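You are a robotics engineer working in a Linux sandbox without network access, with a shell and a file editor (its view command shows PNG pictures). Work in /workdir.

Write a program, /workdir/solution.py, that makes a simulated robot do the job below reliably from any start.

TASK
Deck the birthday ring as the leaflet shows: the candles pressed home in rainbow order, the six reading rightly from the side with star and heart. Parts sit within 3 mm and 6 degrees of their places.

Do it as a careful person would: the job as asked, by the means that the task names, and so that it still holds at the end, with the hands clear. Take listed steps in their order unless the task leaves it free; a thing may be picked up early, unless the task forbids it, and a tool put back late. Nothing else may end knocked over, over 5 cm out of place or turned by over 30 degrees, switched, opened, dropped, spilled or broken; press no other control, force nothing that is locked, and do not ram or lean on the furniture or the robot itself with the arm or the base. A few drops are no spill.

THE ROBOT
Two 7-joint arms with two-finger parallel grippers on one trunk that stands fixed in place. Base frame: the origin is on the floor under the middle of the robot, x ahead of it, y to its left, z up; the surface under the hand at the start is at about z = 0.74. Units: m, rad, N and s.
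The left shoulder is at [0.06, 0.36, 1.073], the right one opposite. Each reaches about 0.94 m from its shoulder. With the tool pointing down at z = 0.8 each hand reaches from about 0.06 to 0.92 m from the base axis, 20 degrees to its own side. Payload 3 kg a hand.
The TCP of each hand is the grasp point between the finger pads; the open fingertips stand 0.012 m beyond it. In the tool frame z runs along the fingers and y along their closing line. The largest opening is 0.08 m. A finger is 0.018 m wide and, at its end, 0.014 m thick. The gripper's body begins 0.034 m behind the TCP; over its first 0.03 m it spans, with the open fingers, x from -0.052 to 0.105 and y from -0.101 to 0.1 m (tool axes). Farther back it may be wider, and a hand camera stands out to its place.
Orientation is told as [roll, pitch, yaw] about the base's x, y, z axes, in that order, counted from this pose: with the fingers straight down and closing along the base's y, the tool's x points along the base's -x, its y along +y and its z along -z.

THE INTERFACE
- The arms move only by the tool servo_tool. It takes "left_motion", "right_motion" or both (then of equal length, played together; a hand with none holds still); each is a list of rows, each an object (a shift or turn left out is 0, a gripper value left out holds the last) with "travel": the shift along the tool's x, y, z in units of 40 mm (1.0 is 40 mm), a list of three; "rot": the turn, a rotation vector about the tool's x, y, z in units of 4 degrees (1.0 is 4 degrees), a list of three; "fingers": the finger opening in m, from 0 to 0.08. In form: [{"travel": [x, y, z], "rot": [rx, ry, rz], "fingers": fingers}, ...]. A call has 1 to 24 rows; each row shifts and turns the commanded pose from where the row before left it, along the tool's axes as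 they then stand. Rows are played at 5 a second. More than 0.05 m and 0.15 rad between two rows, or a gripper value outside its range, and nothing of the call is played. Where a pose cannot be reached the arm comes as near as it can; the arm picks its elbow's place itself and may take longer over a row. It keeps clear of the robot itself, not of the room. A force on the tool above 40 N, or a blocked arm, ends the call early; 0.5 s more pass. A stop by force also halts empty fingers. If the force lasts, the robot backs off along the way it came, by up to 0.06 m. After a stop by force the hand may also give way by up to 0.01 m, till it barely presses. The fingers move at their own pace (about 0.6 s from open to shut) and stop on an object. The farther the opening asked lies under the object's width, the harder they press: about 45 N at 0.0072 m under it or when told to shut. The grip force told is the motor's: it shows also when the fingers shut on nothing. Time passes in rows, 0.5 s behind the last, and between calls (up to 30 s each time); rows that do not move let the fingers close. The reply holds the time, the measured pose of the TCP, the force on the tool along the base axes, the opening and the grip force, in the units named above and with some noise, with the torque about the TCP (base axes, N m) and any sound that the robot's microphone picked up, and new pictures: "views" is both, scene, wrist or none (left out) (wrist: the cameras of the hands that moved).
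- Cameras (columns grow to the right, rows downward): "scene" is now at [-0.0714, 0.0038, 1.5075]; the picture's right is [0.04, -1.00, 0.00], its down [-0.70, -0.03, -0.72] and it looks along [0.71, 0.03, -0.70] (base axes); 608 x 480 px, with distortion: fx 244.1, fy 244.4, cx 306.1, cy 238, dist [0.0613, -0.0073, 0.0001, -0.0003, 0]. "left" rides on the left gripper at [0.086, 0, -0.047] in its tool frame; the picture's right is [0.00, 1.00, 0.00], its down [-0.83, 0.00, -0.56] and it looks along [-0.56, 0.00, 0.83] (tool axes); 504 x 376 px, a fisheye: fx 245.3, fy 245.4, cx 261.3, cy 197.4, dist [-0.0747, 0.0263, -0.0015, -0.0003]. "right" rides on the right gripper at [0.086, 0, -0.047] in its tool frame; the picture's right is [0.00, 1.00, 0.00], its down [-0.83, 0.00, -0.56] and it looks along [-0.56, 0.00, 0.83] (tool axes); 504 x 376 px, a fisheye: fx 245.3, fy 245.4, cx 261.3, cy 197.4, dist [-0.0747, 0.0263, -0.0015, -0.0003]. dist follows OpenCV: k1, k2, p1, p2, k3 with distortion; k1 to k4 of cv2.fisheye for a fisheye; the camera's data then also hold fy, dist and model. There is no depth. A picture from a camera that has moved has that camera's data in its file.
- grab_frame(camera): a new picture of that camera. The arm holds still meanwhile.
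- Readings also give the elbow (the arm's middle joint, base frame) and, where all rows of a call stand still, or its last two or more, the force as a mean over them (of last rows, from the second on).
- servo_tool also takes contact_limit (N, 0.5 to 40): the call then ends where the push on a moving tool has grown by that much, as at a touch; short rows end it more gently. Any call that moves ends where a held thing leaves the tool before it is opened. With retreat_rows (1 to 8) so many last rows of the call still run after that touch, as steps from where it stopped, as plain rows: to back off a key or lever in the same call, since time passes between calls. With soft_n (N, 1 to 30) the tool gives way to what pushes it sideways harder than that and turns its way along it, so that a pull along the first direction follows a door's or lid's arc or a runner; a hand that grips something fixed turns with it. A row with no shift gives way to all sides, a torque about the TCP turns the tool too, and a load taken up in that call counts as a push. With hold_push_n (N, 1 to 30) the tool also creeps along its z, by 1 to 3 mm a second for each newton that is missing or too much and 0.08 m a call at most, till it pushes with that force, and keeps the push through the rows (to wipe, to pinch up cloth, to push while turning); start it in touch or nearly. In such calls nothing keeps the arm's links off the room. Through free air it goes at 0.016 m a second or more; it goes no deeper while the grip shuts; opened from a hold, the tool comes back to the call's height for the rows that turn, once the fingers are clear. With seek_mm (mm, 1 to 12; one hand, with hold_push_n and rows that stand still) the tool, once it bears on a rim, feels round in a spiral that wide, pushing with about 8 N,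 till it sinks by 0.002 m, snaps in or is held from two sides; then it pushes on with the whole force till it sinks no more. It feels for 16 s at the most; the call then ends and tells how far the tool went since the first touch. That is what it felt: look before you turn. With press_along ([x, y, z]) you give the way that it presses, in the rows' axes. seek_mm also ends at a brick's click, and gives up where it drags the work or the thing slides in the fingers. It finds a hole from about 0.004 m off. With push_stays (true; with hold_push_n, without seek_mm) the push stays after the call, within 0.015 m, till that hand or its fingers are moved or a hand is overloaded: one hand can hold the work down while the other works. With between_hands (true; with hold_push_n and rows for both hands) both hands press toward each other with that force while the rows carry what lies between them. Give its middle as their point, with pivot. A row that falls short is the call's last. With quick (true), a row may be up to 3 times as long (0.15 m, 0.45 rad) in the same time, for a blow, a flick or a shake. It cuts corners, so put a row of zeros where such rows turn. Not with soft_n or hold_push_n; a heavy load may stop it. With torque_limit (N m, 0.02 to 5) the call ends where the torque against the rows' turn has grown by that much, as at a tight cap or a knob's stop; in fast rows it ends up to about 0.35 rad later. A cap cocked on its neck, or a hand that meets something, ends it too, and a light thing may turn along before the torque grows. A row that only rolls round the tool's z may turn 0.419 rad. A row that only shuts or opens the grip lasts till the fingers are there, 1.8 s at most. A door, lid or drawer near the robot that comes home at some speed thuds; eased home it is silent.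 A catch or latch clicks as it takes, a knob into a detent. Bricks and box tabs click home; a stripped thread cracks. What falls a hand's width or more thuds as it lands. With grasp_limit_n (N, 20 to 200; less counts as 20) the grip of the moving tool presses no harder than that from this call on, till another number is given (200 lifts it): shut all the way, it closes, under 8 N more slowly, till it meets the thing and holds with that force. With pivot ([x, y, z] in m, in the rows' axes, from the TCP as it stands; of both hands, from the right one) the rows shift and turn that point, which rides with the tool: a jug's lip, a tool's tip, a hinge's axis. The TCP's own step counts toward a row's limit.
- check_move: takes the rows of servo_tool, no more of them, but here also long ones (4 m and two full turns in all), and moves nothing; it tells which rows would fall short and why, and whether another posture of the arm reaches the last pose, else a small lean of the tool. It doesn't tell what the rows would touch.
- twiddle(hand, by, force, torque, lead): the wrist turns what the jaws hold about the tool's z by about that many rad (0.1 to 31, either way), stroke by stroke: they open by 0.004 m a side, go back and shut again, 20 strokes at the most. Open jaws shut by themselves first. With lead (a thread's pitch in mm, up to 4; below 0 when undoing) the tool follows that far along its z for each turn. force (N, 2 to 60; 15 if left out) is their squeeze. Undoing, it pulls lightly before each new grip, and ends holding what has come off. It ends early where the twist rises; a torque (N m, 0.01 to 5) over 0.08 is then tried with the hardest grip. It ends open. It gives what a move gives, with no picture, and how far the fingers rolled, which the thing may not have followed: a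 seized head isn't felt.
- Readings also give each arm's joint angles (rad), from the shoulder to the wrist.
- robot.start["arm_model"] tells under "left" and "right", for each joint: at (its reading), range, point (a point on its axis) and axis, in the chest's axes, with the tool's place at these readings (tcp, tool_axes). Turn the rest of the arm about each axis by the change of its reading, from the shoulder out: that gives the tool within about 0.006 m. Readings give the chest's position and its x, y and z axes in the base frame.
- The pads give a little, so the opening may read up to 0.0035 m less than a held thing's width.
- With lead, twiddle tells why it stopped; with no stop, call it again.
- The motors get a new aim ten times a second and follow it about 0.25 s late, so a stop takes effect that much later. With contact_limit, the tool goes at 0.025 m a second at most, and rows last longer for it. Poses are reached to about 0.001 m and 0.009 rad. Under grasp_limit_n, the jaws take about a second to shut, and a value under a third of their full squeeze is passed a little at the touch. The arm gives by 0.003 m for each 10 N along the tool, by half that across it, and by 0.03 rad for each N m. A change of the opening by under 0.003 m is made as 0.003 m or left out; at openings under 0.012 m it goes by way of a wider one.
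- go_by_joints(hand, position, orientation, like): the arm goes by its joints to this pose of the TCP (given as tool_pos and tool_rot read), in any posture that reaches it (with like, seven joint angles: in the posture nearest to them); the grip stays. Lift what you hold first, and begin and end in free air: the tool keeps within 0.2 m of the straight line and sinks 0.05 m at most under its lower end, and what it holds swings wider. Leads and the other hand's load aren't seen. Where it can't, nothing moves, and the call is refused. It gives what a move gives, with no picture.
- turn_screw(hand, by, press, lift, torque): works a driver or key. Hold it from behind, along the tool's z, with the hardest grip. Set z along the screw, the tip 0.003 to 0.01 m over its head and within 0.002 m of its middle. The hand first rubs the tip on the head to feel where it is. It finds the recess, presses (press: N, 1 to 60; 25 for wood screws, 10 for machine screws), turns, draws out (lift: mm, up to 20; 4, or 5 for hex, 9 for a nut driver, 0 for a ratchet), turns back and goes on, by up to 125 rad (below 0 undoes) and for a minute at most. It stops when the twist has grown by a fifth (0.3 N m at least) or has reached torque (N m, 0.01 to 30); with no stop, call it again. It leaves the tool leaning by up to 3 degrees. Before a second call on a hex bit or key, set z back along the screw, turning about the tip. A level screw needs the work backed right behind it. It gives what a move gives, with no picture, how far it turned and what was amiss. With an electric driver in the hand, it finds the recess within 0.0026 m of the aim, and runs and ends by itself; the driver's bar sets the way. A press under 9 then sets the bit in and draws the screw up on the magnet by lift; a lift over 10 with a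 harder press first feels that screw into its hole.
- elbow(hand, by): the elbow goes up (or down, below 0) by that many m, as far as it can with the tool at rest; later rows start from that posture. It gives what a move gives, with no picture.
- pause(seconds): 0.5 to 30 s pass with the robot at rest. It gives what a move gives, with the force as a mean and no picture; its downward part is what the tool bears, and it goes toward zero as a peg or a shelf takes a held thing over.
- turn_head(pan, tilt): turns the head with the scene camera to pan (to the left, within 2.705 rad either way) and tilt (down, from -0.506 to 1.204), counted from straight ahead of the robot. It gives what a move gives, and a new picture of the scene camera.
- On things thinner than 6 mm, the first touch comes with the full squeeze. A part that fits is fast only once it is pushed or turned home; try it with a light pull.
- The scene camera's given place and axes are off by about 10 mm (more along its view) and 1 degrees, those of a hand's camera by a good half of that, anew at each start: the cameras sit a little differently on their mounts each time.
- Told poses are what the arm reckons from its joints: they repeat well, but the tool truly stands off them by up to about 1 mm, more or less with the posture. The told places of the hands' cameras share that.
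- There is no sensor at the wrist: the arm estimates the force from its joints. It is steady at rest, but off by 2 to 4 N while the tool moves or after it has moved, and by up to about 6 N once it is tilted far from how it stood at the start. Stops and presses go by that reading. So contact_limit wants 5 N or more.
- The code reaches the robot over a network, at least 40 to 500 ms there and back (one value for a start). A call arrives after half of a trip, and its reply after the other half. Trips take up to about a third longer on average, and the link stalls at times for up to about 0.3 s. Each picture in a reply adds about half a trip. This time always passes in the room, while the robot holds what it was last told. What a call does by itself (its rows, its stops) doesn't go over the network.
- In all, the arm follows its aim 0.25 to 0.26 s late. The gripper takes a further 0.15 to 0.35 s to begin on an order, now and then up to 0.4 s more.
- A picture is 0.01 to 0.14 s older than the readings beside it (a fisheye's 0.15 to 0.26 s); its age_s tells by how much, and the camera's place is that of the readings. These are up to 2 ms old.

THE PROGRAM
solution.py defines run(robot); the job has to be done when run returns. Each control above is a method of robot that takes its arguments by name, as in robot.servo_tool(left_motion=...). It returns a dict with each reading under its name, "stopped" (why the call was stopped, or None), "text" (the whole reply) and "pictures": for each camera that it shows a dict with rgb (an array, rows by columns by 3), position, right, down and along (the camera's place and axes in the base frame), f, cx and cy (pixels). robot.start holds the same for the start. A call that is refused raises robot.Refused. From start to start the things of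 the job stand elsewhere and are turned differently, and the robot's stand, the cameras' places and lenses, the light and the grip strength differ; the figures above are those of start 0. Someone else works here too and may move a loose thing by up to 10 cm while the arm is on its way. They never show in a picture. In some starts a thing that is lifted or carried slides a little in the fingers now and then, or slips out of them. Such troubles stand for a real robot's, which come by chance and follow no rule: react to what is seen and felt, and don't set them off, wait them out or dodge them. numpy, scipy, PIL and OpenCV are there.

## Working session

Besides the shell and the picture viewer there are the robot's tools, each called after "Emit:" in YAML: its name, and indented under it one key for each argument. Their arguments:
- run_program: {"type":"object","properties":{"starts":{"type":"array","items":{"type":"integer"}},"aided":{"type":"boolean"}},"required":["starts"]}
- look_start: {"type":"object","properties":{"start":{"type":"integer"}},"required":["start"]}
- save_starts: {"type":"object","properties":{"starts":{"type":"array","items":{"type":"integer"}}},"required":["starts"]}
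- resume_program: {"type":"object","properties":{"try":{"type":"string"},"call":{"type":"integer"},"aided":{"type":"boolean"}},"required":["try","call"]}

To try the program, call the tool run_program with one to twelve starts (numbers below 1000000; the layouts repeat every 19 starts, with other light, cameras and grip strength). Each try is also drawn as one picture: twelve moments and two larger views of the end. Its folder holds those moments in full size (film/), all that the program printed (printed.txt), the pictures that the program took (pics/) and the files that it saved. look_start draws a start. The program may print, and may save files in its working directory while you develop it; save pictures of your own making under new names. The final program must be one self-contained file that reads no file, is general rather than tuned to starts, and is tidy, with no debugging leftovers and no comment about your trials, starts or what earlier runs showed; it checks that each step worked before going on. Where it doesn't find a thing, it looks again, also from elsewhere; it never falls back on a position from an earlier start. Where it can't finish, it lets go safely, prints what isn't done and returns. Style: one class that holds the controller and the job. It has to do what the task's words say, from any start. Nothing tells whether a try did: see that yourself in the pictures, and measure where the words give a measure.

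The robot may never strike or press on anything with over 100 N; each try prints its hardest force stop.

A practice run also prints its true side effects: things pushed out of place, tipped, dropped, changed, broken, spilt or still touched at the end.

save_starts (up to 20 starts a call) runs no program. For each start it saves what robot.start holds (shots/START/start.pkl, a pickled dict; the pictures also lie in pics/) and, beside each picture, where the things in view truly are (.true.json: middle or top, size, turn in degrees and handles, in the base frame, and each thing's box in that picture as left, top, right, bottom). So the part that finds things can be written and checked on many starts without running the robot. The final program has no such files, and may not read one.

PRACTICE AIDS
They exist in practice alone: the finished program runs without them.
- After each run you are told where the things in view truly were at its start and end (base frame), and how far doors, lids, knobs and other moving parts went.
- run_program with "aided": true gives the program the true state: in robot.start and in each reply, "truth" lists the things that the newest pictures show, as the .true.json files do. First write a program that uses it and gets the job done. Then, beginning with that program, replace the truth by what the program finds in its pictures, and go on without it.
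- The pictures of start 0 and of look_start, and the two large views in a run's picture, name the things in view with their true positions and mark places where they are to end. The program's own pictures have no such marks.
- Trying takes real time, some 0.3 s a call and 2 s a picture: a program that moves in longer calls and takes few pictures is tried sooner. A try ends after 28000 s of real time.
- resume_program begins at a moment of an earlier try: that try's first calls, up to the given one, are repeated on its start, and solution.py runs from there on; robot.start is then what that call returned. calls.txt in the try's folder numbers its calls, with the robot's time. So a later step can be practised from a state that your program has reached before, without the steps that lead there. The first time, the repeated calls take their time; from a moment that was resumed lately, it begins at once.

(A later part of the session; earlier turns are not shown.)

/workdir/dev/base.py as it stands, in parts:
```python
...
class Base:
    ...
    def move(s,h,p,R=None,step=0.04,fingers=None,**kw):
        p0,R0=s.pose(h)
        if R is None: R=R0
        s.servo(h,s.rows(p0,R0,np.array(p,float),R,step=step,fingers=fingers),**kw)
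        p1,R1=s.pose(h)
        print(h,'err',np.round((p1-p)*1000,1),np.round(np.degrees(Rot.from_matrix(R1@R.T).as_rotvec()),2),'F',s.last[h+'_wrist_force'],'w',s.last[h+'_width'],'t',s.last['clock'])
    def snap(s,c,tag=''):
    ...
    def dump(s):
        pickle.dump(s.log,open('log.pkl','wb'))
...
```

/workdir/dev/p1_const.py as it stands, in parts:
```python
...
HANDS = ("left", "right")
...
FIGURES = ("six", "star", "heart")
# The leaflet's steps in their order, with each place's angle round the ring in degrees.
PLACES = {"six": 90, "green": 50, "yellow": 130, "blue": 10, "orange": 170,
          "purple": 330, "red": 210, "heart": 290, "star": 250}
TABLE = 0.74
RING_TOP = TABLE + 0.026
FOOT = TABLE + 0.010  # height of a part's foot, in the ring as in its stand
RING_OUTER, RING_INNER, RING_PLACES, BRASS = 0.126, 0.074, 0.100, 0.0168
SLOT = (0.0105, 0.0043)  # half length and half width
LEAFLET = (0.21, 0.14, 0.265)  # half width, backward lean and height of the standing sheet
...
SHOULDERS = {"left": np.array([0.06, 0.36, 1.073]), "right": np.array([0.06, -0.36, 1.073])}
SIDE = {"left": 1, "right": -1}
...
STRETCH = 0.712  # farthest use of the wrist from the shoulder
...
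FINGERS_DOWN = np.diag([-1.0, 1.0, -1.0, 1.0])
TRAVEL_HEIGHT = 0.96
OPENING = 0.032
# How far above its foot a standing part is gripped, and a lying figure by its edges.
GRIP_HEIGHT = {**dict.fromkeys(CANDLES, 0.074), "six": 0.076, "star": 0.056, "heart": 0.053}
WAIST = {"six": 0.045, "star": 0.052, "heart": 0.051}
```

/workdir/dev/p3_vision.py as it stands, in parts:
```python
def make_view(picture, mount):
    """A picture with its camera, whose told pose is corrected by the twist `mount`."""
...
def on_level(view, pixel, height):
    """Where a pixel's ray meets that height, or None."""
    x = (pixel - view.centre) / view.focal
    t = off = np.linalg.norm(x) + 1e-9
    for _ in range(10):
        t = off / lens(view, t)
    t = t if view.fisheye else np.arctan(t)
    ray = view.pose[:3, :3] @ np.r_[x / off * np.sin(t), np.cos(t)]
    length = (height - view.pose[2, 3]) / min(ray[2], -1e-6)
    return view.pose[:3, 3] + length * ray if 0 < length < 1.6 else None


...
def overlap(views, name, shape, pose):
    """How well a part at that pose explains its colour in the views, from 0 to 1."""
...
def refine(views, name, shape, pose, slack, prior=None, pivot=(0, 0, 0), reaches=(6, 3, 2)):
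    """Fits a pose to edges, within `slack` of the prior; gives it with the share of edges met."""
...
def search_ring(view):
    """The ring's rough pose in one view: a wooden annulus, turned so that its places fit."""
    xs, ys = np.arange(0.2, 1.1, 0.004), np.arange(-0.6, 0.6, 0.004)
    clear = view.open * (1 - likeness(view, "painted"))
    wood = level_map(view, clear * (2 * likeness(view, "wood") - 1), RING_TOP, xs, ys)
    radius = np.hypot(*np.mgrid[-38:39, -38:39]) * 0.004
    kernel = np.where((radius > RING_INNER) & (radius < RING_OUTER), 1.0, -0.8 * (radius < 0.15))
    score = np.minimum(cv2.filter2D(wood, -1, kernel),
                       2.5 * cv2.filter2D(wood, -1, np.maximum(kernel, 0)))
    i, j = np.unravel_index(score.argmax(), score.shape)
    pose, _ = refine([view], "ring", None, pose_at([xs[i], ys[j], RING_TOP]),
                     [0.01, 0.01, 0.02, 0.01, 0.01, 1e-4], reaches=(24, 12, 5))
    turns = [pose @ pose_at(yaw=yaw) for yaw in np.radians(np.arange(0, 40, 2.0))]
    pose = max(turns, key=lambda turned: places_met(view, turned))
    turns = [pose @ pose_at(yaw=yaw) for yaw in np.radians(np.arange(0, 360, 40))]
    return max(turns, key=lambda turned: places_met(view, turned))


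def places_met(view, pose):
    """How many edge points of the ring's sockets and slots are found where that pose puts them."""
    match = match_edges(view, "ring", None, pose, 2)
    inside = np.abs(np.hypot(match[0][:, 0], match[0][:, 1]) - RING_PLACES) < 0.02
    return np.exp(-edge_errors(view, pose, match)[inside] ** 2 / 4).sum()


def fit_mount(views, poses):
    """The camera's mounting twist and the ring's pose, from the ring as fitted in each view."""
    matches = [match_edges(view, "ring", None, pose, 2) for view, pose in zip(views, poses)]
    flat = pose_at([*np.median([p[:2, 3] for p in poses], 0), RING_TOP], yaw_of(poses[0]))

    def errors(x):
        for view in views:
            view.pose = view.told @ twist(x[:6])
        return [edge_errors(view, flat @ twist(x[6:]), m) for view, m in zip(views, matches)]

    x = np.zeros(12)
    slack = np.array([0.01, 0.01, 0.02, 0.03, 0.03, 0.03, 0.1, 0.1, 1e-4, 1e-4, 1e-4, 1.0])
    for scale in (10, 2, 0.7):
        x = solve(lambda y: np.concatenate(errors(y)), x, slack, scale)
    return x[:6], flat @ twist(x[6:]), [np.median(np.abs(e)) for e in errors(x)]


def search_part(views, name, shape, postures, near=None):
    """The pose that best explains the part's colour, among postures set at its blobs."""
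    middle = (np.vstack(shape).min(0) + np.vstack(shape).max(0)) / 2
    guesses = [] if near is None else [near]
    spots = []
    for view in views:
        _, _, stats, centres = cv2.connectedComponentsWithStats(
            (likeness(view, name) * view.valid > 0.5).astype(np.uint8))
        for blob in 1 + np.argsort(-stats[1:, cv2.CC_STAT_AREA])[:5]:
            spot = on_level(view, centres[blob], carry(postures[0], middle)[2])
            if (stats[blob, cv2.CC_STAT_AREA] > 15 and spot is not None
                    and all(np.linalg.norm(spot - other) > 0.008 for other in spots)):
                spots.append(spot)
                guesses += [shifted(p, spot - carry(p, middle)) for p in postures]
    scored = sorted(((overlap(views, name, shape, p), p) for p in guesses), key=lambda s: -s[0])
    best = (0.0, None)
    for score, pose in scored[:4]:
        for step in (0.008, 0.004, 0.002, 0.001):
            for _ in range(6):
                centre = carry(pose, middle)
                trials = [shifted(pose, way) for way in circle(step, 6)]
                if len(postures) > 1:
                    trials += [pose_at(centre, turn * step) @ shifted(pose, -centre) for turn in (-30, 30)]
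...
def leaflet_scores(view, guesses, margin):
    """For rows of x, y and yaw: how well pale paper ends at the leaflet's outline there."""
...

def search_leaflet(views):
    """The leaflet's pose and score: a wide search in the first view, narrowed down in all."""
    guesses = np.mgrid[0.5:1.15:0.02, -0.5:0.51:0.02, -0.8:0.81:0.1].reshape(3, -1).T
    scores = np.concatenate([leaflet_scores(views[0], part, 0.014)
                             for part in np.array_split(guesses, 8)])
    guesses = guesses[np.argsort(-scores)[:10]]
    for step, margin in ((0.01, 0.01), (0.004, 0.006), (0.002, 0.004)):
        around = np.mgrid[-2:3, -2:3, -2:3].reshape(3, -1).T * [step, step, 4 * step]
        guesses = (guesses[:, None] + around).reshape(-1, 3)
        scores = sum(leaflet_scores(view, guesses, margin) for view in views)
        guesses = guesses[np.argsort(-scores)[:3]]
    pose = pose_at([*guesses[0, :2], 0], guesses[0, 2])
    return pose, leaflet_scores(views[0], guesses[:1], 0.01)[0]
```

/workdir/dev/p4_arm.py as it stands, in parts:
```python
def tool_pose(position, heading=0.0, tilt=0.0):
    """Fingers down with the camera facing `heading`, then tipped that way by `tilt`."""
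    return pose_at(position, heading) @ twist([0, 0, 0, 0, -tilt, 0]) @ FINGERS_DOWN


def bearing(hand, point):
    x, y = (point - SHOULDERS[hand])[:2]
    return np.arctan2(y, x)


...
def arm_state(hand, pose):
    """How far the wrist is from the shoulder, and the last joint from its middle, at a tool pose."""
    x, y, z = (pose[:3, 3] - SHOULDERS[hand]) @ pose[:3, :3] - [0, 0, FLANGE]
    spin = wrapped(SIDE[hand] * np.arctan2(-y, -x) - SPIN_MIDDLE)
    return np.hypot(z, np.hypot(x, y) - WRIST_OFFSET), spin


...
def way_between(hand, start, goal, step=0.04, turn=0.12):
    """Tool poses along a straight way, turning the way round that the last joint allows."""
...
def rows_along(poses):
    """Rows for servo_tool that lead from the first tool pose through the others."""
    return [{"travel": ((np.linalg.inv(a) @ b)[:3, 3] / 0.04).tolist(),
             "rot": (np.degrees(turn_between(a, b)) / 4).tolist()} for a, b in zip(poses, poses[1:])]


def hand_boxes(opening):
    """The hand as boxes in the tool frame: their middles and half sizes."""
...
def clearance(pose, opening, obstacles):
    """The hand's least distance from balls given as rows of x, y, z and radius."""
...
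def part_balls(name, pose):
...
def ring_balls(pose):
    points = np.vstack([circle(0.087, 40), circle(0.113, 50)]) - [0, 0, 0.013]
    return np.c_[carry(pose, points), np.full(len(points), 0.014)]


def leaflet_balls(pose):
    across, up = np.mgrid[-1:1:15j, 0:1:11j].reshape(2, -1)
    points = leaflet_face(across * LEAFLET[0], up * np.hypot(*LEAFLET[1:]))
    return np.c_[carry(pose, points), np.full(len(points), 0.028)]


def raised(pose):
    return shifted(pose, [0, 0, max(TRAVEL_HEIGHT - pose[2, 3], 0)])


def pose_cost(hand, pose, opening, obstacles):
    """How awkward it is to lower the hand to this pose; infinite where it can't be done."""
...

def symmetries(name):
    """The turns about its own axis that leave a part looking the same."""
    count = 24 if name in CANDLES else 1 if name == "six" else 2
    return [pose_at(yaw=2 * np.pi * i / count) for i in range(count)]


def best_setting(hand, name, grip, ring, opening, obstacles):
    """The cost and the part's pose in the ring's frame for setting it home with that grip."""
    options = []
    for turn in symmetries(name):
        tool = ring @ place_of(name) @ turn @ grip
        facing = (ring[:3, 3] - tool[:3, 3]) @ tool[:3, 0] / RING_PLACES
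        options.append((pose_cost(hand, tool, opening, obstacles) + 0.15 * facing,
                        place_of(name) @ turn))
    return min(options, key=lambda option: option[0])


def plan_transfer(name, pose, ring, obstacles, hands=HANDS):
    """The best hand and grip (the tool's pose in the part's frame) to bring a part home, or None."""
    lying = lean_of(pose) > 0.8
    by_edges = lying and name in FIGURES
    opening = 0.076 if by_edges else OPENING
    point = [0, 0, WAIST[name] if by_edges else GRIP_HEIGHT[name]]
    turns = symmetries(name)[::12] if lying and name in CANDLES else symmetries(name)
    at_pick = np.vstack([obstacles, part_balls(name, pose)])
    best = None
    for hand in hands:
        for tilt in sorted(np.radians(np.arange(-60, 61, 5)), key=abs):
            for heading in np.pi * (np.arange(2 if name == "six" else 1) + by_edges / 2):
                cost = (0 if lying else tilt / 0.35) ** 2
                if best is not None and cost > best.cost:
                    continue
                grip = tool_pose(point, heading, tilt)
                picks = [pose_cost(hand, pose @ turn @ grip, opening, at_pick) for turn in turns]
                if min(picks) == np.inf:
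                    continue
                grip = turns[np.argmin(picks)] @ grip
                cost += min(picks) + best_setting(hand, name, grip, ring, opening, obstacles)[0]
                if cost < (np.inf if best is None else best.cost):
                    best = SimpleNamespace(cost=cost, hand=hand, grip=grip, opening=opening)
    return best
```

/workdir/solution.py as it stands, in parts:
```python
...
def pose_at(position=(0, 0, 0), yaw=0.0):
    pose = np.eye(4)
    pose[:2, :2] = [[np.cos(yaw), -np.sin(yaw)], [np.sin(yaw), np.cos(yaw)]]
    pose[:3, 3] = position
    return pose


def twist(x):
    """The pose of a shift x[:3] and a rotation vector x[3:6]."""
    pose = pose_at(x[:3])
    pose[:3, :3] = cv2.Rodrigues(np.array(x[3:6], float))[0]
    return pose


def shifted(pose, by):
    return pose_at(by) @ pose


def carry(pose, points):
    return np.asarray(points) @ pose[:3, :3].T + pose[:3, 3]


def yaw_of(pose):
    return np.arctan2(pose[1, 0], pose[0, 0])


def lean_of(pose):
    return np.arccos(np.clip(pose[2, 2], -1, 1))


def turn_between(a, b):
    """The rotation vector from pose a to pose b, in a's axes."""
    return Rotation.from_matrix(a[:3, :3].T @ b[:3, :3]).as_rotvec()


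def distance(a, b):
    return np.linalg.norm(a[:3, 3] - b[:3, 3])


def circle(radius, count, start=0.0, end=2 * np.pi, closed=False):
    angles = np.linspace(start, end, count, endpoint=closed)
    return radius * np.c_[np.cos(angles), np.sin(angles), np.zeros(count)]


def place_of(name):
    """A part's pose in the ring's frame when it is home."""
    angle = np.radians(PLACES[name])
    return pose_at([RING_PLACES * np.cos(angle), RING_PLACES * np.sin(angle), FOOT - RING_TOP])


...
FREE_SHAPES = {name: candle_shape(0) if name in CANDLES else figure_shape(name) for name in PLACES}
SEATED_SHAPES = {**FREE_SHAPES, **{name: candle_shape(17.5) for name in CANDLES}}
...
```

```bash
cd /workdir; python3 - <<'E'
s=open('dev/p1_const.py').read()
s=s.replace('''# The leaflet's steps in their order, with each place's angle round the ring in degrees.
PLACES''','''STEPS = (("six",), ("green", "yellow"), ("blue", "orange"), ("purple", "red"), ("heart", "star"))
# Each part's place, as its angle round the ring in degrees.
PLACES''')
s=s.replace('"star": 0.056, "heart": 0.053}','"star": 0.058, "heart": 0.057}')
s=s.replace('''TRAVEL_HEIGHT = 0.96
''','''TRAVEL_HEIGHT = 0.96  # of the TCP, so that a held part clears the standing ones
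ABOVE_PARTS = TABLE + 0.124
''')
s=s.replace('''SLOT = (''','''WORK_AREA = np.array([(0.2, -0.65), (1.1, 0.65)])
SLOT = (''')
open('dev/p1_const.py','w').write(s)

s=open('dev/p3_vision.py').read()
s=s.replace('''    """Where a pixel's ray meets that height, or None."""''','''    """Where a pixel's ray meets that height within the work area, or None."""''')
s=s.replace('''    length = (height - view.pose[2, 3]) / min(ray[2], -1e-6)
    return view.pose[:3, 3] + length * ray if 0 < length < 1.6 else None
''','''    spot = view.pose[:3, 3] + ray * (height - view.pose[2, 3]) / min(ray[2], -1e-6)
    return spot if (WORK_AREA[0] < spot[:2]).all() and (spot[:2] < WORK_AREA[1]).all() else None
''')
s=s.replace('''xs, ys = np.arange(0.2, 1.1, 0.004), np.arange(-0.6, 0.6, 0.004)''','''xs, ys = (np.arange(low, high, 0.004) for low, high in WORK_AREA.T)''')
s=s.replace('''def search_part(views, name, shape, postures, near=None):
    """The pose that best explains the part's colour, among postures set at its blobs."""''','''def search_part(views, name, shape, postures, near=None, taken=None):
    """The pose that best explains a part's colour: `near`, or a posture at a blob not `taken`."""''')
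s=s.replace('''    spots = []
    for view in views:''','''    spots = []
    for view in views:''')
s=s.replace('''    scored = sorted(((overlap''','''    guesses = [p for p in guesses if taken is None or distance(p, taken) > 0.03]
    scored = sorted(((overlap''')
open('dev/p3_vision.py','w').write(s)

s=open('dev/p4_arm.py').read()
a=s.index("def symmetries(name):")
s=s[:a]+'''def symmetries(name):
    """The turns about its own axis that leave a part looking the same."""
    count = 24 if name in CANDLES else 1 if name == "six" else 2
    return [pose_at(yaw=2 * np.pi * i / count) for i in range(count)]


def postures(name, lying):
    """The ways a part may stand in a hole, or lie on the table."""
    turns = [pose_at(yaw=yaw) for yaw in np.radians(np.arange(0, 360, 15))]
    if not lying:
        count = len(turns) // len(symmetries(name))
        return [shifted(turn, [0, 0, FOOT]) for turn in turns[:count]]
    if name in CANDLES:
        return [turn @ twist([0, 0, TABLE + 0.0075, 0, np.pi / 2, 0]) for turn in turns]
    sides = (1, -1) if name == "six" else (1,)
    return [turn @ twist([0, 0, TABLE + 0.004, side * np.pi / 2, 0, 0])
            for turn in turns for side in sides]


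def best_setting(hand, name, place, grip, ring, obstacles):
    """The cost and the part's pose in the ring's frame for setting it at a place with that grip."""
    options = []
    for turn in symmetries(place):
        tool = ring @ place_of(place) @ turn @ grip
        facing = (ring[:3, 3] - tool[:3, 3]) @ tool[:3, 0] / RING_PLACES
        cost = pose_cost(hand, tool, opening_for(name, grip), obstacles) + 0.15 * facing
        options.append((cost, place_of(place) @ turn))
    return min(options, key=lambda option: option[0])


def by_edges(name, grip):
    return name in FIGURES and abs(grip[0, 1]) > 0.7


def opening_for(name, grip):
    return 0.076 if by_edges(name, grip) else OPENING


def plan_transfer(name, pose, place, ring, obstacles):
    """The best hand and grip (the tool's pose in the part's frame) to bring a part to a place."""
    lying = lean_of(pose) > 0.8
    flat = lying and name in FIGURES
    point = [0, 0, WAIST[name] if flat else GRIP_HEIGHT[name]]
    turns = symmetries(name)[::12] if lying and name in CANDLES else symmetries(name)
    at_pick = np.vstack([obstacles, part_balls(name, pose)])
    best = SimpleNamespace(cost=np.inf)
    for tilt in sorted(np.radians(np.arange(-60, 61, 5)), key=abs):
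        lean_cost = ((abs(tilt) - 0.75 * lying) / 0.35) ** 2
        for hand in HANDS if lean_cost < best.cost else ():
            for heading in np.pi * (np.arange(2 if name == "six" else 1) + flat / 2):
                grip = tool_pose(point, heading, tilt)
                picks = [pose_cost(hand, pose @ turn @ grip, opening_for(name, grip), at_pick)
                         for turn in turns]
                if min(picks) < best.cost:
                    grip = turns[np.argmin(picks)] @ grip
                    cost, seat = best_setting(hand, name, place, grip, ring, obstacles)
                    cost += lean_cost + min(picks)
                    if cost < best.cost:
                        best = SimpleNamespace(cost=cost, hand=hand, grip=grip, place=place, seat=seat)
    return best


'''
open('dev/p4_arm.py','w').write(s)
s=open('dev/lib.py').read().replace("p[1-4]_","p[1-5]_"); open('dev/lib.py','w').write(s)
E
cat > dev/p5_job.py <<'E'
class RingDecker:
    """Moves the robot, keeps track of where things are, and does the job step by step."""

    def __init__(self, robot):
        self.robot = robot
        self.state = robot.start
        self.mounts = {}  # each camera's mounting error, once measured
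        self.ring = None
        self.leaflet = None
        self.parts = {}  # the pose of each part that has been found
        self.seats = {}  # for parts standing in the ring: the place and the pose in the ring's frame
        self.done = set()
        self.hand = None  # the hand at work; the other one is parked
        self.held = None  # the held part's pose in the tool's frame
        self.snapped = False

    # ---------------------------------------------------------------- moving

    @property
    def tool(self):
        pose = pose_at(self.state[f"{self.hand}_tool_pos"])
        pose[:3, :3] = Rotation.from_euler("xyz", self.state[f"{self.hand}_tool_rot"]).as_matrix()
        return pose @ FINGERS_DOWN

    @property
    def width(self):
        return self.state[f"{self.hand}_width"]

    def play(self, rows, **options):
        """Plays rows on the working hand; tells whether they ran to their end."""
        for first in range(0, len(rows), 24):
            motion = {f"{self.hand}_motion": rows[first:first + 24]}
            self.state = self.robot.servo_tool(**motion, **options)
            self.snapped |= "snap" in self.state["text"]
            if self.state["stopped"]:
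                return False
        return True

    def fingers(self, opening):
        self.play([{"fingers": opening}] + [{"travel": [0, 0, 0]}] * 2)

    def move(self, goal, step=0.04, **options):
        return self.play(rows_along([self.tool] + way_between(self.hand, self.tool, goal, step)),
                         **options)

    def settle(self, goal, tolerance=0.0003):
        """Corrects what a move has left between the tool and its goal."""
        for _ in range(4):
            if distance(self.tool, goal) < tolerance:
                break
            if not self.move(goal, 0.01):
                return False
        return distance(self.tool, goal) < 0.003

    def travel(self, goal, opening=None):
        """Goes up, across and down to the goal, drawing the arm in where reach or room is short."""
        start, end = raised(self.tool), raised(goal)
        leaflet = np.zeros((0, 4)) if self.leaflet is None else leaflet_balls(self.leaflet)
        for back in np.arange(0, 0.21, 0.04):
            stops = [self.tool, start, self.drawn_in(start, back), self.drawn_in(end, back), end, goal]
            legs = [way_between(self.hand, a, b) if not np.allclose(a, b) else []
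                    for a, b in zip(stops, stops[1:])]
            if all(arm_state(self.hand, pose)[0] < STRETCH and clearance(pose, 0.08, leaflet) > 0
                   for pose in legs[2][:-1]):
                break
        rows = rows_along(stops[:1] + sum(legs, []))
        if opening is not None and rows:
            rows[min(len(legs[0]), len(rows) - 1)]["fingers"] = opening
        return self.play(rows) and self.settle(goal, 0.004)

    def drawn_in(self, pose, by):
        return shifted(pose, circle(-by, 1, bearing(self.hand, pose[:3, 3]))[0])

    def park(self):
        if self.hand is not None:
            side = SIDE[self.hand]
            self.travel(tool_pose([0.36, side * 0.56, 1.06], side * 0.3), 0.08)
        self.hand = None

    def use(self, hand):
        if hand != self.hand:
            self.park()
            self.hand = hand
        if hand not in self.mounts:
            self.calibrate()

    def push_down(self, depth, force):
        """Goes straight down by that much, or until the push has grown to that force."""
        return self.move(shifted(self.tool, [0, 0, -depth]), 0.002, contact_limit=force)

    def ease(self):
        """Takes back what push is left, so that the hand stays put when it lets go."""
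        for _ in range(3):
            push = self.state[f"{self.hand}_wrist_force"][2]
            if push < 6:
                break
            self.move(shifted(self.tool, [0, 0, (push - 2) / 2000]))

    # ---------------------------------------------------------------- seeing

    def look(self):
        self.play([{"travel": [0, 0, 0]}], views="wrist")
        return make_view(self.state["pictures"][self.hand], self.mounts.get(self.hand, np.zeros(6)))

    def look_at(self, spot, turn=0.0, tilt=0.0):
        """A view of a spot from travel height, turned from the arm's own bearing by `turn`."""
        heading = bearing(self.hand, spot) + SIDE[self.hand] * turn
        back = circle(0.04 + 0.25 * tilt, 1, heading)[0]
        pose = tool_pose([*(spot - back)[:2], TRAVEL_HEIGHT], heading, tilt)
        leaflet = leaflet_balls(self.leaflet)
        for _ in range(40):
            if arm_state(self.hand, pose)[0] < 0.69 and clearance(pose, 0.08, leaflet) > 0.02:
                break
            pose = self.drawn_in(pose, 0.01)
        self.travel(pose, 0.08)
        return self.look()

    def overview(self):
        """Parks the hand, and finds the ring and the leaflet with the head's camera."""
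        self.park()
        for pan in (None, 0.25, -0.25, 0.0):
            reply = (self.robot.grab_frame(camera="scene") if pan is None
                     else self.robot.turn_head(pan=pan, tilt=0.8))
            view = make_view(reply["pictures"]["scene"], np.zeros(6))
            ring, met = refine([view], "ring", None, search_ring(view),
                               [0.02, 0.02, 0.02, 1e-3, 1e-3, 0.1], reaches=(3, 2, 2))
            if met > 0.35:
                view.pose = shifted(view.pose, [0, 0, RING_TOP - ring[2, 3]])
                self.set_ring(ring)
                self.leaflet, _ = search_leaflet([view])
                return view
        raise RuntimeError("the ring can't be seen")

    def set_ring(self, seen):
        self.ring = pose_at([*seen[:2, 3], RING_TOP], yaw_of(seen))
        for name, (_, seat) in self.seats.items():
            self.parts[name] = self.ring @ seat

    def fit_ring(self, view):
        """The ring's pose as this view shows it, or None; looks all over if it has been moved."""
        loose = self.hand not in self.mounts
        slack = [0.01, 0.01, 0.02, 0.02, 0.02, 0.1] if loose else [0.01, 0.01, 0.003, 0.005, 0.005, 0.1]
        near = refine([view], "ring", None, self.ring, slack, reaches=(12, 6, 3, 2))
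        if near[1] < 0.7:
            anywhere = refine([view], "ring", None, search_ring(view), slack)
            if places_met(view, anywhere[0]) > 1.15 * places_met(view, near[0]) + 5:
                near = anywhere
        return near[0] if near[1] > 0.45 and places_met(view, near[0]) > 25 else None

    def calibrate(self):
        """Measures how the working hand's camera sits, from views of the ring from several sides."""
        for attempt in range(3):
            views = [self.look_at(self.ring[:3, 3], turn + 0.15 * attempt, tilt)
                     for turn, tilt in ((-1.4, 0), (-0.3, 0.35), (0.3, -0.12), (1.2, 0))]
            poses = [self.fit_ring(view) for view in views]
            if all(pose is not None for pose in poses):
                mount, ring, errors = fit_mount(views, poses)
                if max(errors) < 1.5:
                    self.mounts[self.hand] = mount
                    self.set_ring(ring)
                    self.leaflet = fit_leaflet(views, self.leaflet)
                    self.ring_views = views
                    return
            hand = self.hand
            self.overview()
            self.hand = hand
        raise RuntimeError(f"the {self.hand} camera can't be measured against the ring")

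    def locate(self, name, views, lying=False):
        """Looks for a part in the views and notes its pose; tells whether it was there."""
        shape = (FREE_SHAPES if lying else SEATED_SHAPES)[name]
        near = self.parts.get(name)
        if near is not None and (lean_of(near) > 0.8) != lying:
            near = None
        twin = self.parts.get({"star": "yellow", "yellow": "star"}.get(name))
        pose, score = search_part(views, name, shape, postures(name, lying), near, twin)
        if score < 0.45:
            return False
        spin = 0.2 if name in FIGURES else 1e-4
        slack = [0.005] * 3 + [0.2, 0.2, spin] if lying else [0.01, 0.01, 0.0007, 0.005, 0.005, spin]
        pose, met = refine(views, name, shape, pose, slack)
        if met < 0.3 or overlap(views, name, shape, pose) < 0.5:
            return False
        self.parts[name] = pose
        return True

    def guess_spots(self, names, views):
        """Where the colours of these parts show in the views, best guess first."""
        found = [search_part(views, name, FREE_SHAPES[name], postures(name, lying)[::2])
                 for name in names for lying in (False, True)]
        found.sort(key=lambda pair: -pair[1])
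        return [pose[:3, 3] for pose, score in found if score > 0.2]

    def find(self, names, spots):
        """Looks closely at the spots, then all over the table, until these parts are located."""
        missing = list(names)
        for name in missing:
            self.parts.pop(name, None)
            self.seats.pop(name, None)
        sweep = [np.array([x, y, TABLE]) for y in (0.4, 0.13, -0.13, -0.4) for x in (0.75, 0.45)]
        spots, visited, asked_head = list(spots), [], False
        while missing and len(visited) < 16:
            if not spots and not asked_head:
                spots, asked_head = self.guess_spots(missing, [self.overview()])[:3], True
            if not spots and not sweep:
                break
            spot = (spots or sweep).pop(0)
            if any(np.linalg.norm((spot - other)[:2]) < 0.04 for other in visited):
                continue
            visited.append(spot)
            self.use(min(HANDS, key=lambda hand: np.linalg.norm(spot - SHOULDERS[hand])
                         - 0.05 * (hand == self.hand)))
            views = [self.look_at(spot, turn) for turn in (0.7, -0.7)]
            missing = [name for name in missing
                       if not (self.locate(name, views) or self.locate(name, views, lying=True))]
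            spots = self.guess_spots(missing, views)[:1] + spots
        if missing:
            raise RuntimeError(f"can't find the {', '.join(missing)}")

    def track_held(self, name, view):
        """Measures the part in the fingers again; gives how far its foot has moved, or None."""
        shape, before = FREE_SHAPES[name], self.tool @ self.held
        guess = max((shifted(before, [0, 0, -slide]) for slide in np.arange(-0.012, 0.04, 0.002)),
                    key=lambda pose: overlap([view], name, shape, pose))
        pose, met = refine([view], name, shape, guess, [0.0005, 0.0007, 0.02, 0.03, 0.03, 0.03],
                           before, np.linalg.inv(self.held)[:3, 3], (10, 5, 3, 2))
        if self.width < 0.004 or met < 0.3:
            return None
        self.held = np.linalg.inv(self.tool) @ pose
        return distance(pose, before)

    # ---------------------------------------------------------------- handling one part

    def obstacles(self, name):
        return np.vstack([ring_balls(self.ring), leaflet_balls(self.leaflet)]
                         + [part_balls(other, pose) for other, pose in self.parts.items()
                            if other != name])

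    def plan(self, name):
        """The next transfer of a part: home, or to a free place from where home is easier."""
        obstacles = self.obstacles(name)
        best = plan_transfer(name, self.parts[name], name, self.ring, obstacles)
        total = best.cost
        taken = [place for place, _ in self.seats.values()]
        for place in CANDLES if name in CANDLES else FIGURES:
            if total > RELAY_COST and place != name and place not in taken:
                first = plan_transfer(name, self.parts[name], place, self.ring, obstacles)
                if first.cost + RELAY_COST < total:
                    second = plan_transfer(name, self.ring @ first.seat, name, self.ring, obstacles)
                    if first.cost + second.cost + RELAY_COST < total:
                        best, total = first, first.cost + second.cost + RELAY_COST
        best.cost = total
        return best

    def over(self, pose, opening):
        """That tool pose, lifted until the whole hand is above the standing parts."""
        middles, halves = hand_boxes(opening)
        lowest = (carry(pose, middles)[:, 2] - halves @ np.abs(pose[2, :3])).min()
        return shifted(pose, [0, 0, max(ABOVE_PARTS - lowest, 0)])

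    def let_go(self, opening):
        self.ease()
        self.fingers(opening)
        self.held = None
        self.move(self.over(self.tool, opening), 0.015)

    def pick(self, name, plan):
        """Takes the part and lifts it clear; tells whether it is firmly in the fingers."""
        self.use(plan.hand)
        opening, planned = opening_for(name, plan.grip), self.parts[name]
        lying = lean_of(planned) > 0.8
        self.travel(self.over(planned @ plan.grip, opening), opening)
        if not self.locate(name, [self.look()], lying):
            return False
        pose = min((self.parts[name] @ turn for turn in symmetries(name)),
                   key=lambda turned: np.linalg.norm(turn_between(turned, planned)))
        if distance(pose, planned) > 0.008 or np.linalg.norm(turn_between(pose, planned)) > 0.2:
            return False
        goal = pose @ plan.grip
        self.settle(self.over(goal, opening), 0.0006)
        if not self.move(goal, 0.005, contact_limit=8) or not self.settle(goal, 0.001):
            self.let_go(opening)
            return False
        self.fingers(0.0)
        thickness = 0.015 if name in CANDLES else 0.052 if by_edges(name, plan.grip) else 0.008
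        if abs(self.width - thickness) > 0.004 + 0.05 * thickness:
            self.let_go(opening)
            return False
        spin = 0.05 if name in FIGURES else 1e-4
        pose, _ = refine([self.look()], name, (FREE_SHAPES if lying else SEATED_SHAPES)[name], pose,
                         [0.002, 0.002, 0.0005, 0.007, 0.007, spin], reaches=(10, 5, 3, 2))
        self.held = np.linalg.inv(self.tool) @ pose
        self.seats.pop(name, None)
        self.move(shifted(self.tool, [0, 0, 0.026]), 0.008)
        slid = self.track_held(name, self.look())
        if slid is not None and slid < 0.005:
            return True
        if slid is not None:
            self.push_down(max((self.tool @ self.held)[2, 3] - pose[2, 3], 0) + 0.002, 8)
        self.let_go(opening)
        return False

    def aim(self, name, plan, height):
        """The tool pose that holds the part's foot that high over its place, from a fresh look."""
        view = self.look()
        if self.track_held(name, view) is None:
            return None
        ring = self.fit_ring(view)
        if ring is None:
            return None
        self.set_ring(ring)
        seat = self.ring @ plan.seat
        seat[:3, 3] = carry(ring, plan.seat[:3, 3] * [1, 1, 0] + [0, 0, height])
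        return seat @ np.linalg.inv(self.held)

    def approach(self, name, plan):
        """Carries the part until it hangs over its place, following the ring if that has moved."""
        for _ in range(4):
            grip = np.linalg.inv(self.held)
            cost, plan.seat = best_setting(self.hand, name, plan.place, grip, self.ring,
                                           self.obstacles(name))
            if cost == np.inf:
                return False
            self.travel(raised(self.ring @ plan.seat @ grip))
            goal = self.aim(name, plan, 0.005)
            if goal is None:
                return False
            if np.linalg.norm((goal - self.tool)[:2, 3]) < 0.015:
                return self.move(shifted(goal, [0, 0, 0.03]), 0.03) and self.move(goal, 0.01)
        return False

    def insert(self, name, plan):
        """Lowers the part into its hole, looking again and trying nearby where it meets the rim."""
        for offset in [np.zeros(3)] * 2 + list(circle(0.0013, 4)) + list(circle(0.0022, 6)):
            goal = self.aim(name, plan, 0.003)
            if goal is None:
                return False
            self.settle(goal @ pose_at(offset))
            depth = 0.003 + RING_TOP - FOOT
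            home = self.tool[2, 3] - depth
            self.push_down(depth + 0.004, 8)
            if self.tool[2, 3] - home < 0.004:
                return self.width > 0.004
            self.move(goal, 0.01)
        return False

    def press_home(self, name, plan):
        """Presses the held candle until it snaps; from above, should it slide in the fingers."""
        opening, level = opening_for(name, plan.grip), self.tool[2, 3]
        for force in (15, 22, 29):
            if self.snapped or self.tool[2, 3] < level - 0.005:
                break
            self.push_down(force / 1700 + 0.003, force)
            self.ease()
        self.let_go(opening)
        if not self.snapped:
            over = self.tool
            top = self.ring @ plan.seat @ [0, 0, 0.095, 1]
            goal = shifted(over, top[:3] - carry(over, [0, 0, 0.012]) + [0, 0, 0.012])
            self.fingers(0.0)
            self.settle(goal)
            for force in (20, 30):
                if not self.snapped:
                    self.push_down(0.015 + force / 1700, force)
            self.move(over, 0.015)
            self.fingers(opening)

    def sits(self, name, seat, views, ring):
        """Whether the views show the part at that seat in the ring."""
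        shape, due = SEATED_SHAPES[name], ring @ seat
        spin = 0.1 if name in FIGURES else 1e-4
        pose, met = refine(views, name, shape, due, [0.001, 0.001, 0.005, 0.05, 0.05, spin])
        return (met > 0.3 and distance(pose, due) < 0.003
                and np.linalg.norm(turn_between(pose, due)) < np.radians(6))

    def transfer(self, name, plan):
        """Picks the part up and sets it at the planned place; tells whether it now sits there."""
        origin = self.parts[name]
        if not self.pick(name, plan):
            return False
        self.snapped = False
        if not (self.approach(name, plan) and self.insert(name, plan)):
            self.put_back(name, origin, opening_for(name, plan.grip))
            return False
        if name in CANDLES and plan.place == name:
            self.press_home(name, plan)
        else:
            self.let_go(opening_for(name, plan.grip))
        self.seats[name] = (plan.place, plan.seat)
        view = self.look()
        ring = self.fit_ring(view)
        self.set_ring(self.ring if ring is None else ring)
        return self.sits(name, plan.seat, [view], self.ring if ring is None else ring)

    def put_back(self, name, origin, opening):
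        """Returns a part that is still held to where it was taken from, and lets go."""
        if self.width > 0.004:
            self.travel(shifted(origin, [0, 0, 0.024]) @ np.linalg.inv(self.held))
            self.settle(shifted(origin, [0, 0, 0.022]) @ np.linalg.inv(self.held))
            self.push_down(0.024, 8)
        self.let_go(opening)

    # ---------------------------------------------------------------- the job

    def survey(self):
        for self.hand in HANDS:
            self.park()
        self.overview()
        self.use("right")
        for group in (CANDLES, FIGURES):
            spots = self.guess_spots(group, self.ring_views)
            self.find(group, [np.median(spots, 0)] if spots else [])

    def do_step(self, names):
        """Brings the parts of one of the leaflet's steps home, the more awkward one first."""
        for _ in range(8 * len(names)):
            plans = {name: self.plan(name) for name in names if name not in self.done}
            if not plans:
                return
            possible = [name for name in plans if plans[name].cost < np.inf]
            if not possible:
                raise RuntimeError(f"no hand has room and reach for the {' or '.join(plans)}")
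            name = max(possible, key=lambda part: round(plans[part].cost / RELAY_COST))
            if not self.transfer(name, plans[name]):
                self.find([name], [self.tool[:3, 3], self.parts[name][:3, 3]])
            elif plans[name].place == name:
                self.done.add(name)
        if not self.done.issuperset(names):
            raise RuntimeError(f"too many tries at the {' and '.join(names)}")

    def inspect(self):
        """Looks the ring over from two sides; gives the parts that don't sit at their places."""
        views = [self.look_at(self.ring[:3, 3], turn) for turn in (0.7, -0.7)]
        rings = [self.fit_ring(view) for view in views]
        return [name for name in PLACES
                if not any(ring is not None and self.sits(name, place_of(name), [view], ring)
                           for view, ring in zip(views, rings))]

    def run(self):
        try:
            self.survey()
            for _ in range(3):
                for names in STEPS:
                    self.do_step(names)
                amiss = self.inspect()
                self.done.difference_update(amiss)
                if not amiss:
                    break
                self.find(amiss, [self.ring[:3, 3]])
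        except (RuntimeError, self.robot.Refused) as trouble:
            print(f"Stopped: {trouble}.")
        self.park()
        left = [name for name in PLACES if name not in self.done]
        print(f"Not at its place: {', '.join(left)}." if left else "The ring is decked.")


def run(robot):
    RingDecker(robot).run()
E
python3 - <<'E'
s=open('/workdir/dev/p1_const.py').read()
s=s.replace("OPENING = 0.032\n","OPENING = 0.032\nRELAY_COST = 3.0  # of passing a part from hand to hand by way of a free place in the ring\n"); open('/workdir/dev/p1_const.py','w').write(s)
s=open('/workdir/dev/p3_vision.py').read()
a=s.index("def search_leaflet(views):")
s=s[:a]+'''def fit_leaflet(views, pose):
    """The leaflet's pose near a rough one, narrowed down by its outline in the views."""
    guesses = np.array([[*pose[:2, 3], yaw_of(pose)]])
    for step, margin in ((0.015, 0.014), (0.006, 0.008), (0.002, 0.004)):
        around = np.mgrid[-2:3, -2:3, -2:3].reshape(3, -1).T * [step, step, 3 * step]
        guesses = (guesses[:, None] + around).reshape(-1, 3)
        scores = sum(leaflet_scores(view, guesses, margin) for view in views)
        guesses = guesses[np.argsort(-scores, kind="stable")[:3]]
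    return pose_at([*guesses[0, :2], 0], guesses[0, 2])


def search_leaflet(view):
    guesses = np.mgrid[0.5:1.15:0.02, -0.5:0.51:0.02, -0.8:0.81:0.1].reshape(3, -1).T
    scores = np.concatenate([leaflet_scores(view, some, 0.014) for some in np.array_split(guesses, 8)])
    x, y, yaw = guesses[scores.argmax()]
    return fit_leaflet([view], pose_at([x, y, 0], yaw))


'''
open('/workdir/dev/p3_vision.py','w').write(s)
s=open('/workdir/dev/p5_job.py').read().replace("self.leaflet, _ = search_leaflet([view])","self.leaflet = search_leaflet(view)").replace("        self.leaflet = None\n","        self.ring_views = []\n        self.leaflet = None\n",1); open('/workdir/dev/p5_job.py','w').write(s)
E
cat > dev/debug.py <<'E'


# ---- development harness (not part of the final program)
def _install():
    import pickle, time
    out = open('trace.txt', 'w'); log = []
    def fmt(x):
        if isinstance(x, np.ndarray) and x.shape == (4, 4):
            return '<%.1f %.1f %.1f y%.1f l%.1f>' % (*(x[:3, 3] * 1000), np.degrees(yaw_of(x)), np.degrees(min(lean_of(x), np.pi - lean_of(x))))
        if isinstance(x, np.ndarray): return str(np.round(x, 3).tolist()) if x.size < 8 else '[..]'
        if isinstance(x, SimpleNamespace):
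            return 'view' if hasattr(x, 'rgb') else 'plan(%s %s %.1f)' % (getattr(x, 'hand', ''), getattr(x, 'place', ''), x.cost)
        if isinstance(x, (list, tuple)): return '[' + ','.join(fmt(i) for i in x[:9]) + ']'
        if isinstance(x, (float, np.floating)): return '%.4g' % x
        return str(x)
    depth = [0]; G = globals(); me = []
    def say(s): out.write(' ' * depth[0] + s + '\n'); out.flush()
    def wrap(name):
        f = getattr(RingDecker, name)
        def g(self, *a, **k):
            me[:] = [self]
            big = name in ('transfer', 'find', 'calibrate', 'inspect', 'insert', 'press_home', 'pick', 'approach', 'put_back', 'overview')
            if big: say('%s %s' % (name.upper(), ' '.join(fmt(i) for i in a))); depth[0] += 1
            try: r = f(self, *a, **k)
            finally:
                if big: depth[0] -= 1
            if name == 'play':
                h = self.hand; s = self.state
                if 'views' in k: log.append(dict(n=len(log), hand=h, reply=dict(s), mount=self.mounts.get(h), held=self.held, ring=self.ring, parts=dict(self.parts), leaflet=self.leaflet))
                extra = [l for l in s['text'].replace(';', '\n').split('\n') if 'heard' in l or 'reach' in l]
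                say('~%d %s %s F%s w%.4f t%.0f %s %s %s' % (len(a[0]), h[0], fmt(self.tool), s[h + '_wrist_force'], self.width, s['clock'], 'pic%d' % (len(log) - 1) if 'views' in k else k or '', s['stopped'] or '', extra or ''))
            elif name == 'track_held': say('held %s moved %s' % (fmt(self.held), fmt(r)))
            elif name == 'locate': say('locate %s %s %s %s' % (a[0], a[2:] or k or '', r, fmt(self.parts.get(a[0]))))
            elif name == 'overview': say('ring %s leaflet %s' % (fmt(self.ring), fmt(self.leaflet)))
            elif name == 'calibrate': say('mount %s ring %s leaflet %s' % (fmt(self.mounts[self.hand] * 1000), fmt(self.ring), fmt(self.leaflet)))
            else: say('%s %s -> %s' % (name, a[0] if a and isinstance(a[0], str) else '', fmt(r)))
            if name in ('pick', 'approach', 'insert', 'sits', 'transfer') and not r: print('!', name, a[0], 't%.0f' % self.state['clock'])
            return r
        setattr(RingDecker, name, g)
    for n in 'play transfer find calibrate inspect insert press_home pick approach put_back overview track_held locate sits aim plan'.split(): wrap(n)
    def wrapf(name, show):
        f = G[name]
        def g(*a, **k):
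            r = f(*a, **k); s = show(a, r)
            if s: say(s)
            return r
        G[name] = g
    wrapf('refine', lambda a, r: '  fit %s %s met %.2f' % (a[1], fmt(r[0]), r[1]))
    wrapf('fit_mount', lambda a, r: '  mount errors %s' % fmt(r[2]))
    def run(robot):
        t = time.process_time()
        try: RingDecker(robot).run()
        finally: pickle.dump(log, open('log.pkl', 'wb')); print('cpu %.0f s' % (time.process_time() - t))
    G['run'] = run
_install()
E
cat > dev/build.sh <<'E'
cd /workdir; cat dev/p[1-5]_*.py > solution.py; [ "$1" = final ] || cat dev/debug.py >> solution.py; python3 -m py_compile solution.py; wc -l solution.py
E
sh dev/build.sh; cat > /tmp/a.py <<'E'
exec(open('/workdir/dev/lib.py').read())
W=pickle.load(open('dev/worlds.pkl','rb'))
for i,(ring,l,parts) in W.items():
    d=RingDecker(SimpleNamespace(start={})); d.ring,d.leaflet,d.parts=ring,l,dict(parts); o=f'{i}'; t0=time.time()
    for names in STEPS:
        for _ in range(5):
            plans={n:d.plan(n) for n in names if n not in d.done}
            if not plans: break
            n=max(plans,key=lambda p:round(min(plans[p].cost,99)/RELAY_COST)); p=plans[n]
            if p.cost==np.inf: o+=f' {n} NONE'; d.done.add(n); continue
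            tool=ring@p.seat@p.grip; d.seats[n]=(p.place,p.seat); d.set_ring(ring)
            o+=f" {n[:3]}{'>'+p.place if p.place!=n else ''} {p.hand[0]}{-np.degrees(np.arcsin(tool[2,0])):.0f}"+(f"(c{p.cost:.1f} s{arm_state(p.hand,tool)[0]:.3f})" if p.cost>2.5 else '')
            if p.place==n: d.done.add(n)
    print(o.replace('-0',''),round(time.time()-t0,1))
E
python3 /tmp/a.py
```

```text
1170 solution.py
0 six l gre r yel l15 ora l20 blu r red l20(c2.8 s0.672) pur r10 hea l sta l5 0.7
1 six l5 gre>red r(c3.4 s0.654) gre l5 yel l10 blu l15 ora r5 pur r25(c2.7 s0.700) red r hea l5 sta l 1.5
2 six l5 gre r yel l blu r ora l5 pur l red l hea l5 sta l 0.5
3 six r10 gre r yel r blu r ora r pur r red r hea l sta l5 0.3
4 six>heart l5(c4.2 s0.607) six r-5 gre r yel r10 ora r20 blu r red r20 pur r hea l sta l5 0.6
5 six l-5 gre r yel l blu l ora r pur l5 red r hea l sta l5 0.4
6 six r5 gre r yel r blu r ora r pur r red r hea r5 sta r 0.4
7 six l20 gre r10 yel r15 blu r ora r pur r5 red r5 hea l5 sta l10 0.4
8 six l-15 gre r yel r5 ora r20 blu r red r25(c2.8 s0.699) pur r5 sta l15(c2.8 s0.496) hea l5 0.6
9 six l5 gre r yel l blu r ora l pur r red l hea l5 sta l 0.4
10 six l5 gre r yel r blu r ora r pur r red r hea l5 sta l 0.3
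11 six l-5 gre r yel l blu l5 ora r pur l red r heart NONE sta l 0.4
12 six r-5 gre r yel r blu r ora r pur r red r hea l sta l5 0.4
13 six l10 gre r yel l10 blu r ora r5 pur r red r hea l5 sta l 0.5
14 six l-5 gre r yel r blu r ora r pur r red r10 star NONE hea l 0.5
15 six l gre r yel r blu r ora r5 pur r red r5 hea l sta l5 0.5
16 six l5 gre r yel r10 ora r20 blu r red r25 pur r5 hea l sta l5 0.4
17 six l10 gre r yel r blu r ora r pur r red r hea l5 sta l 0.4
18 six l-5 gre r yel r blu r ora r pur r5 red r5 hea l sta l5 0.3
```

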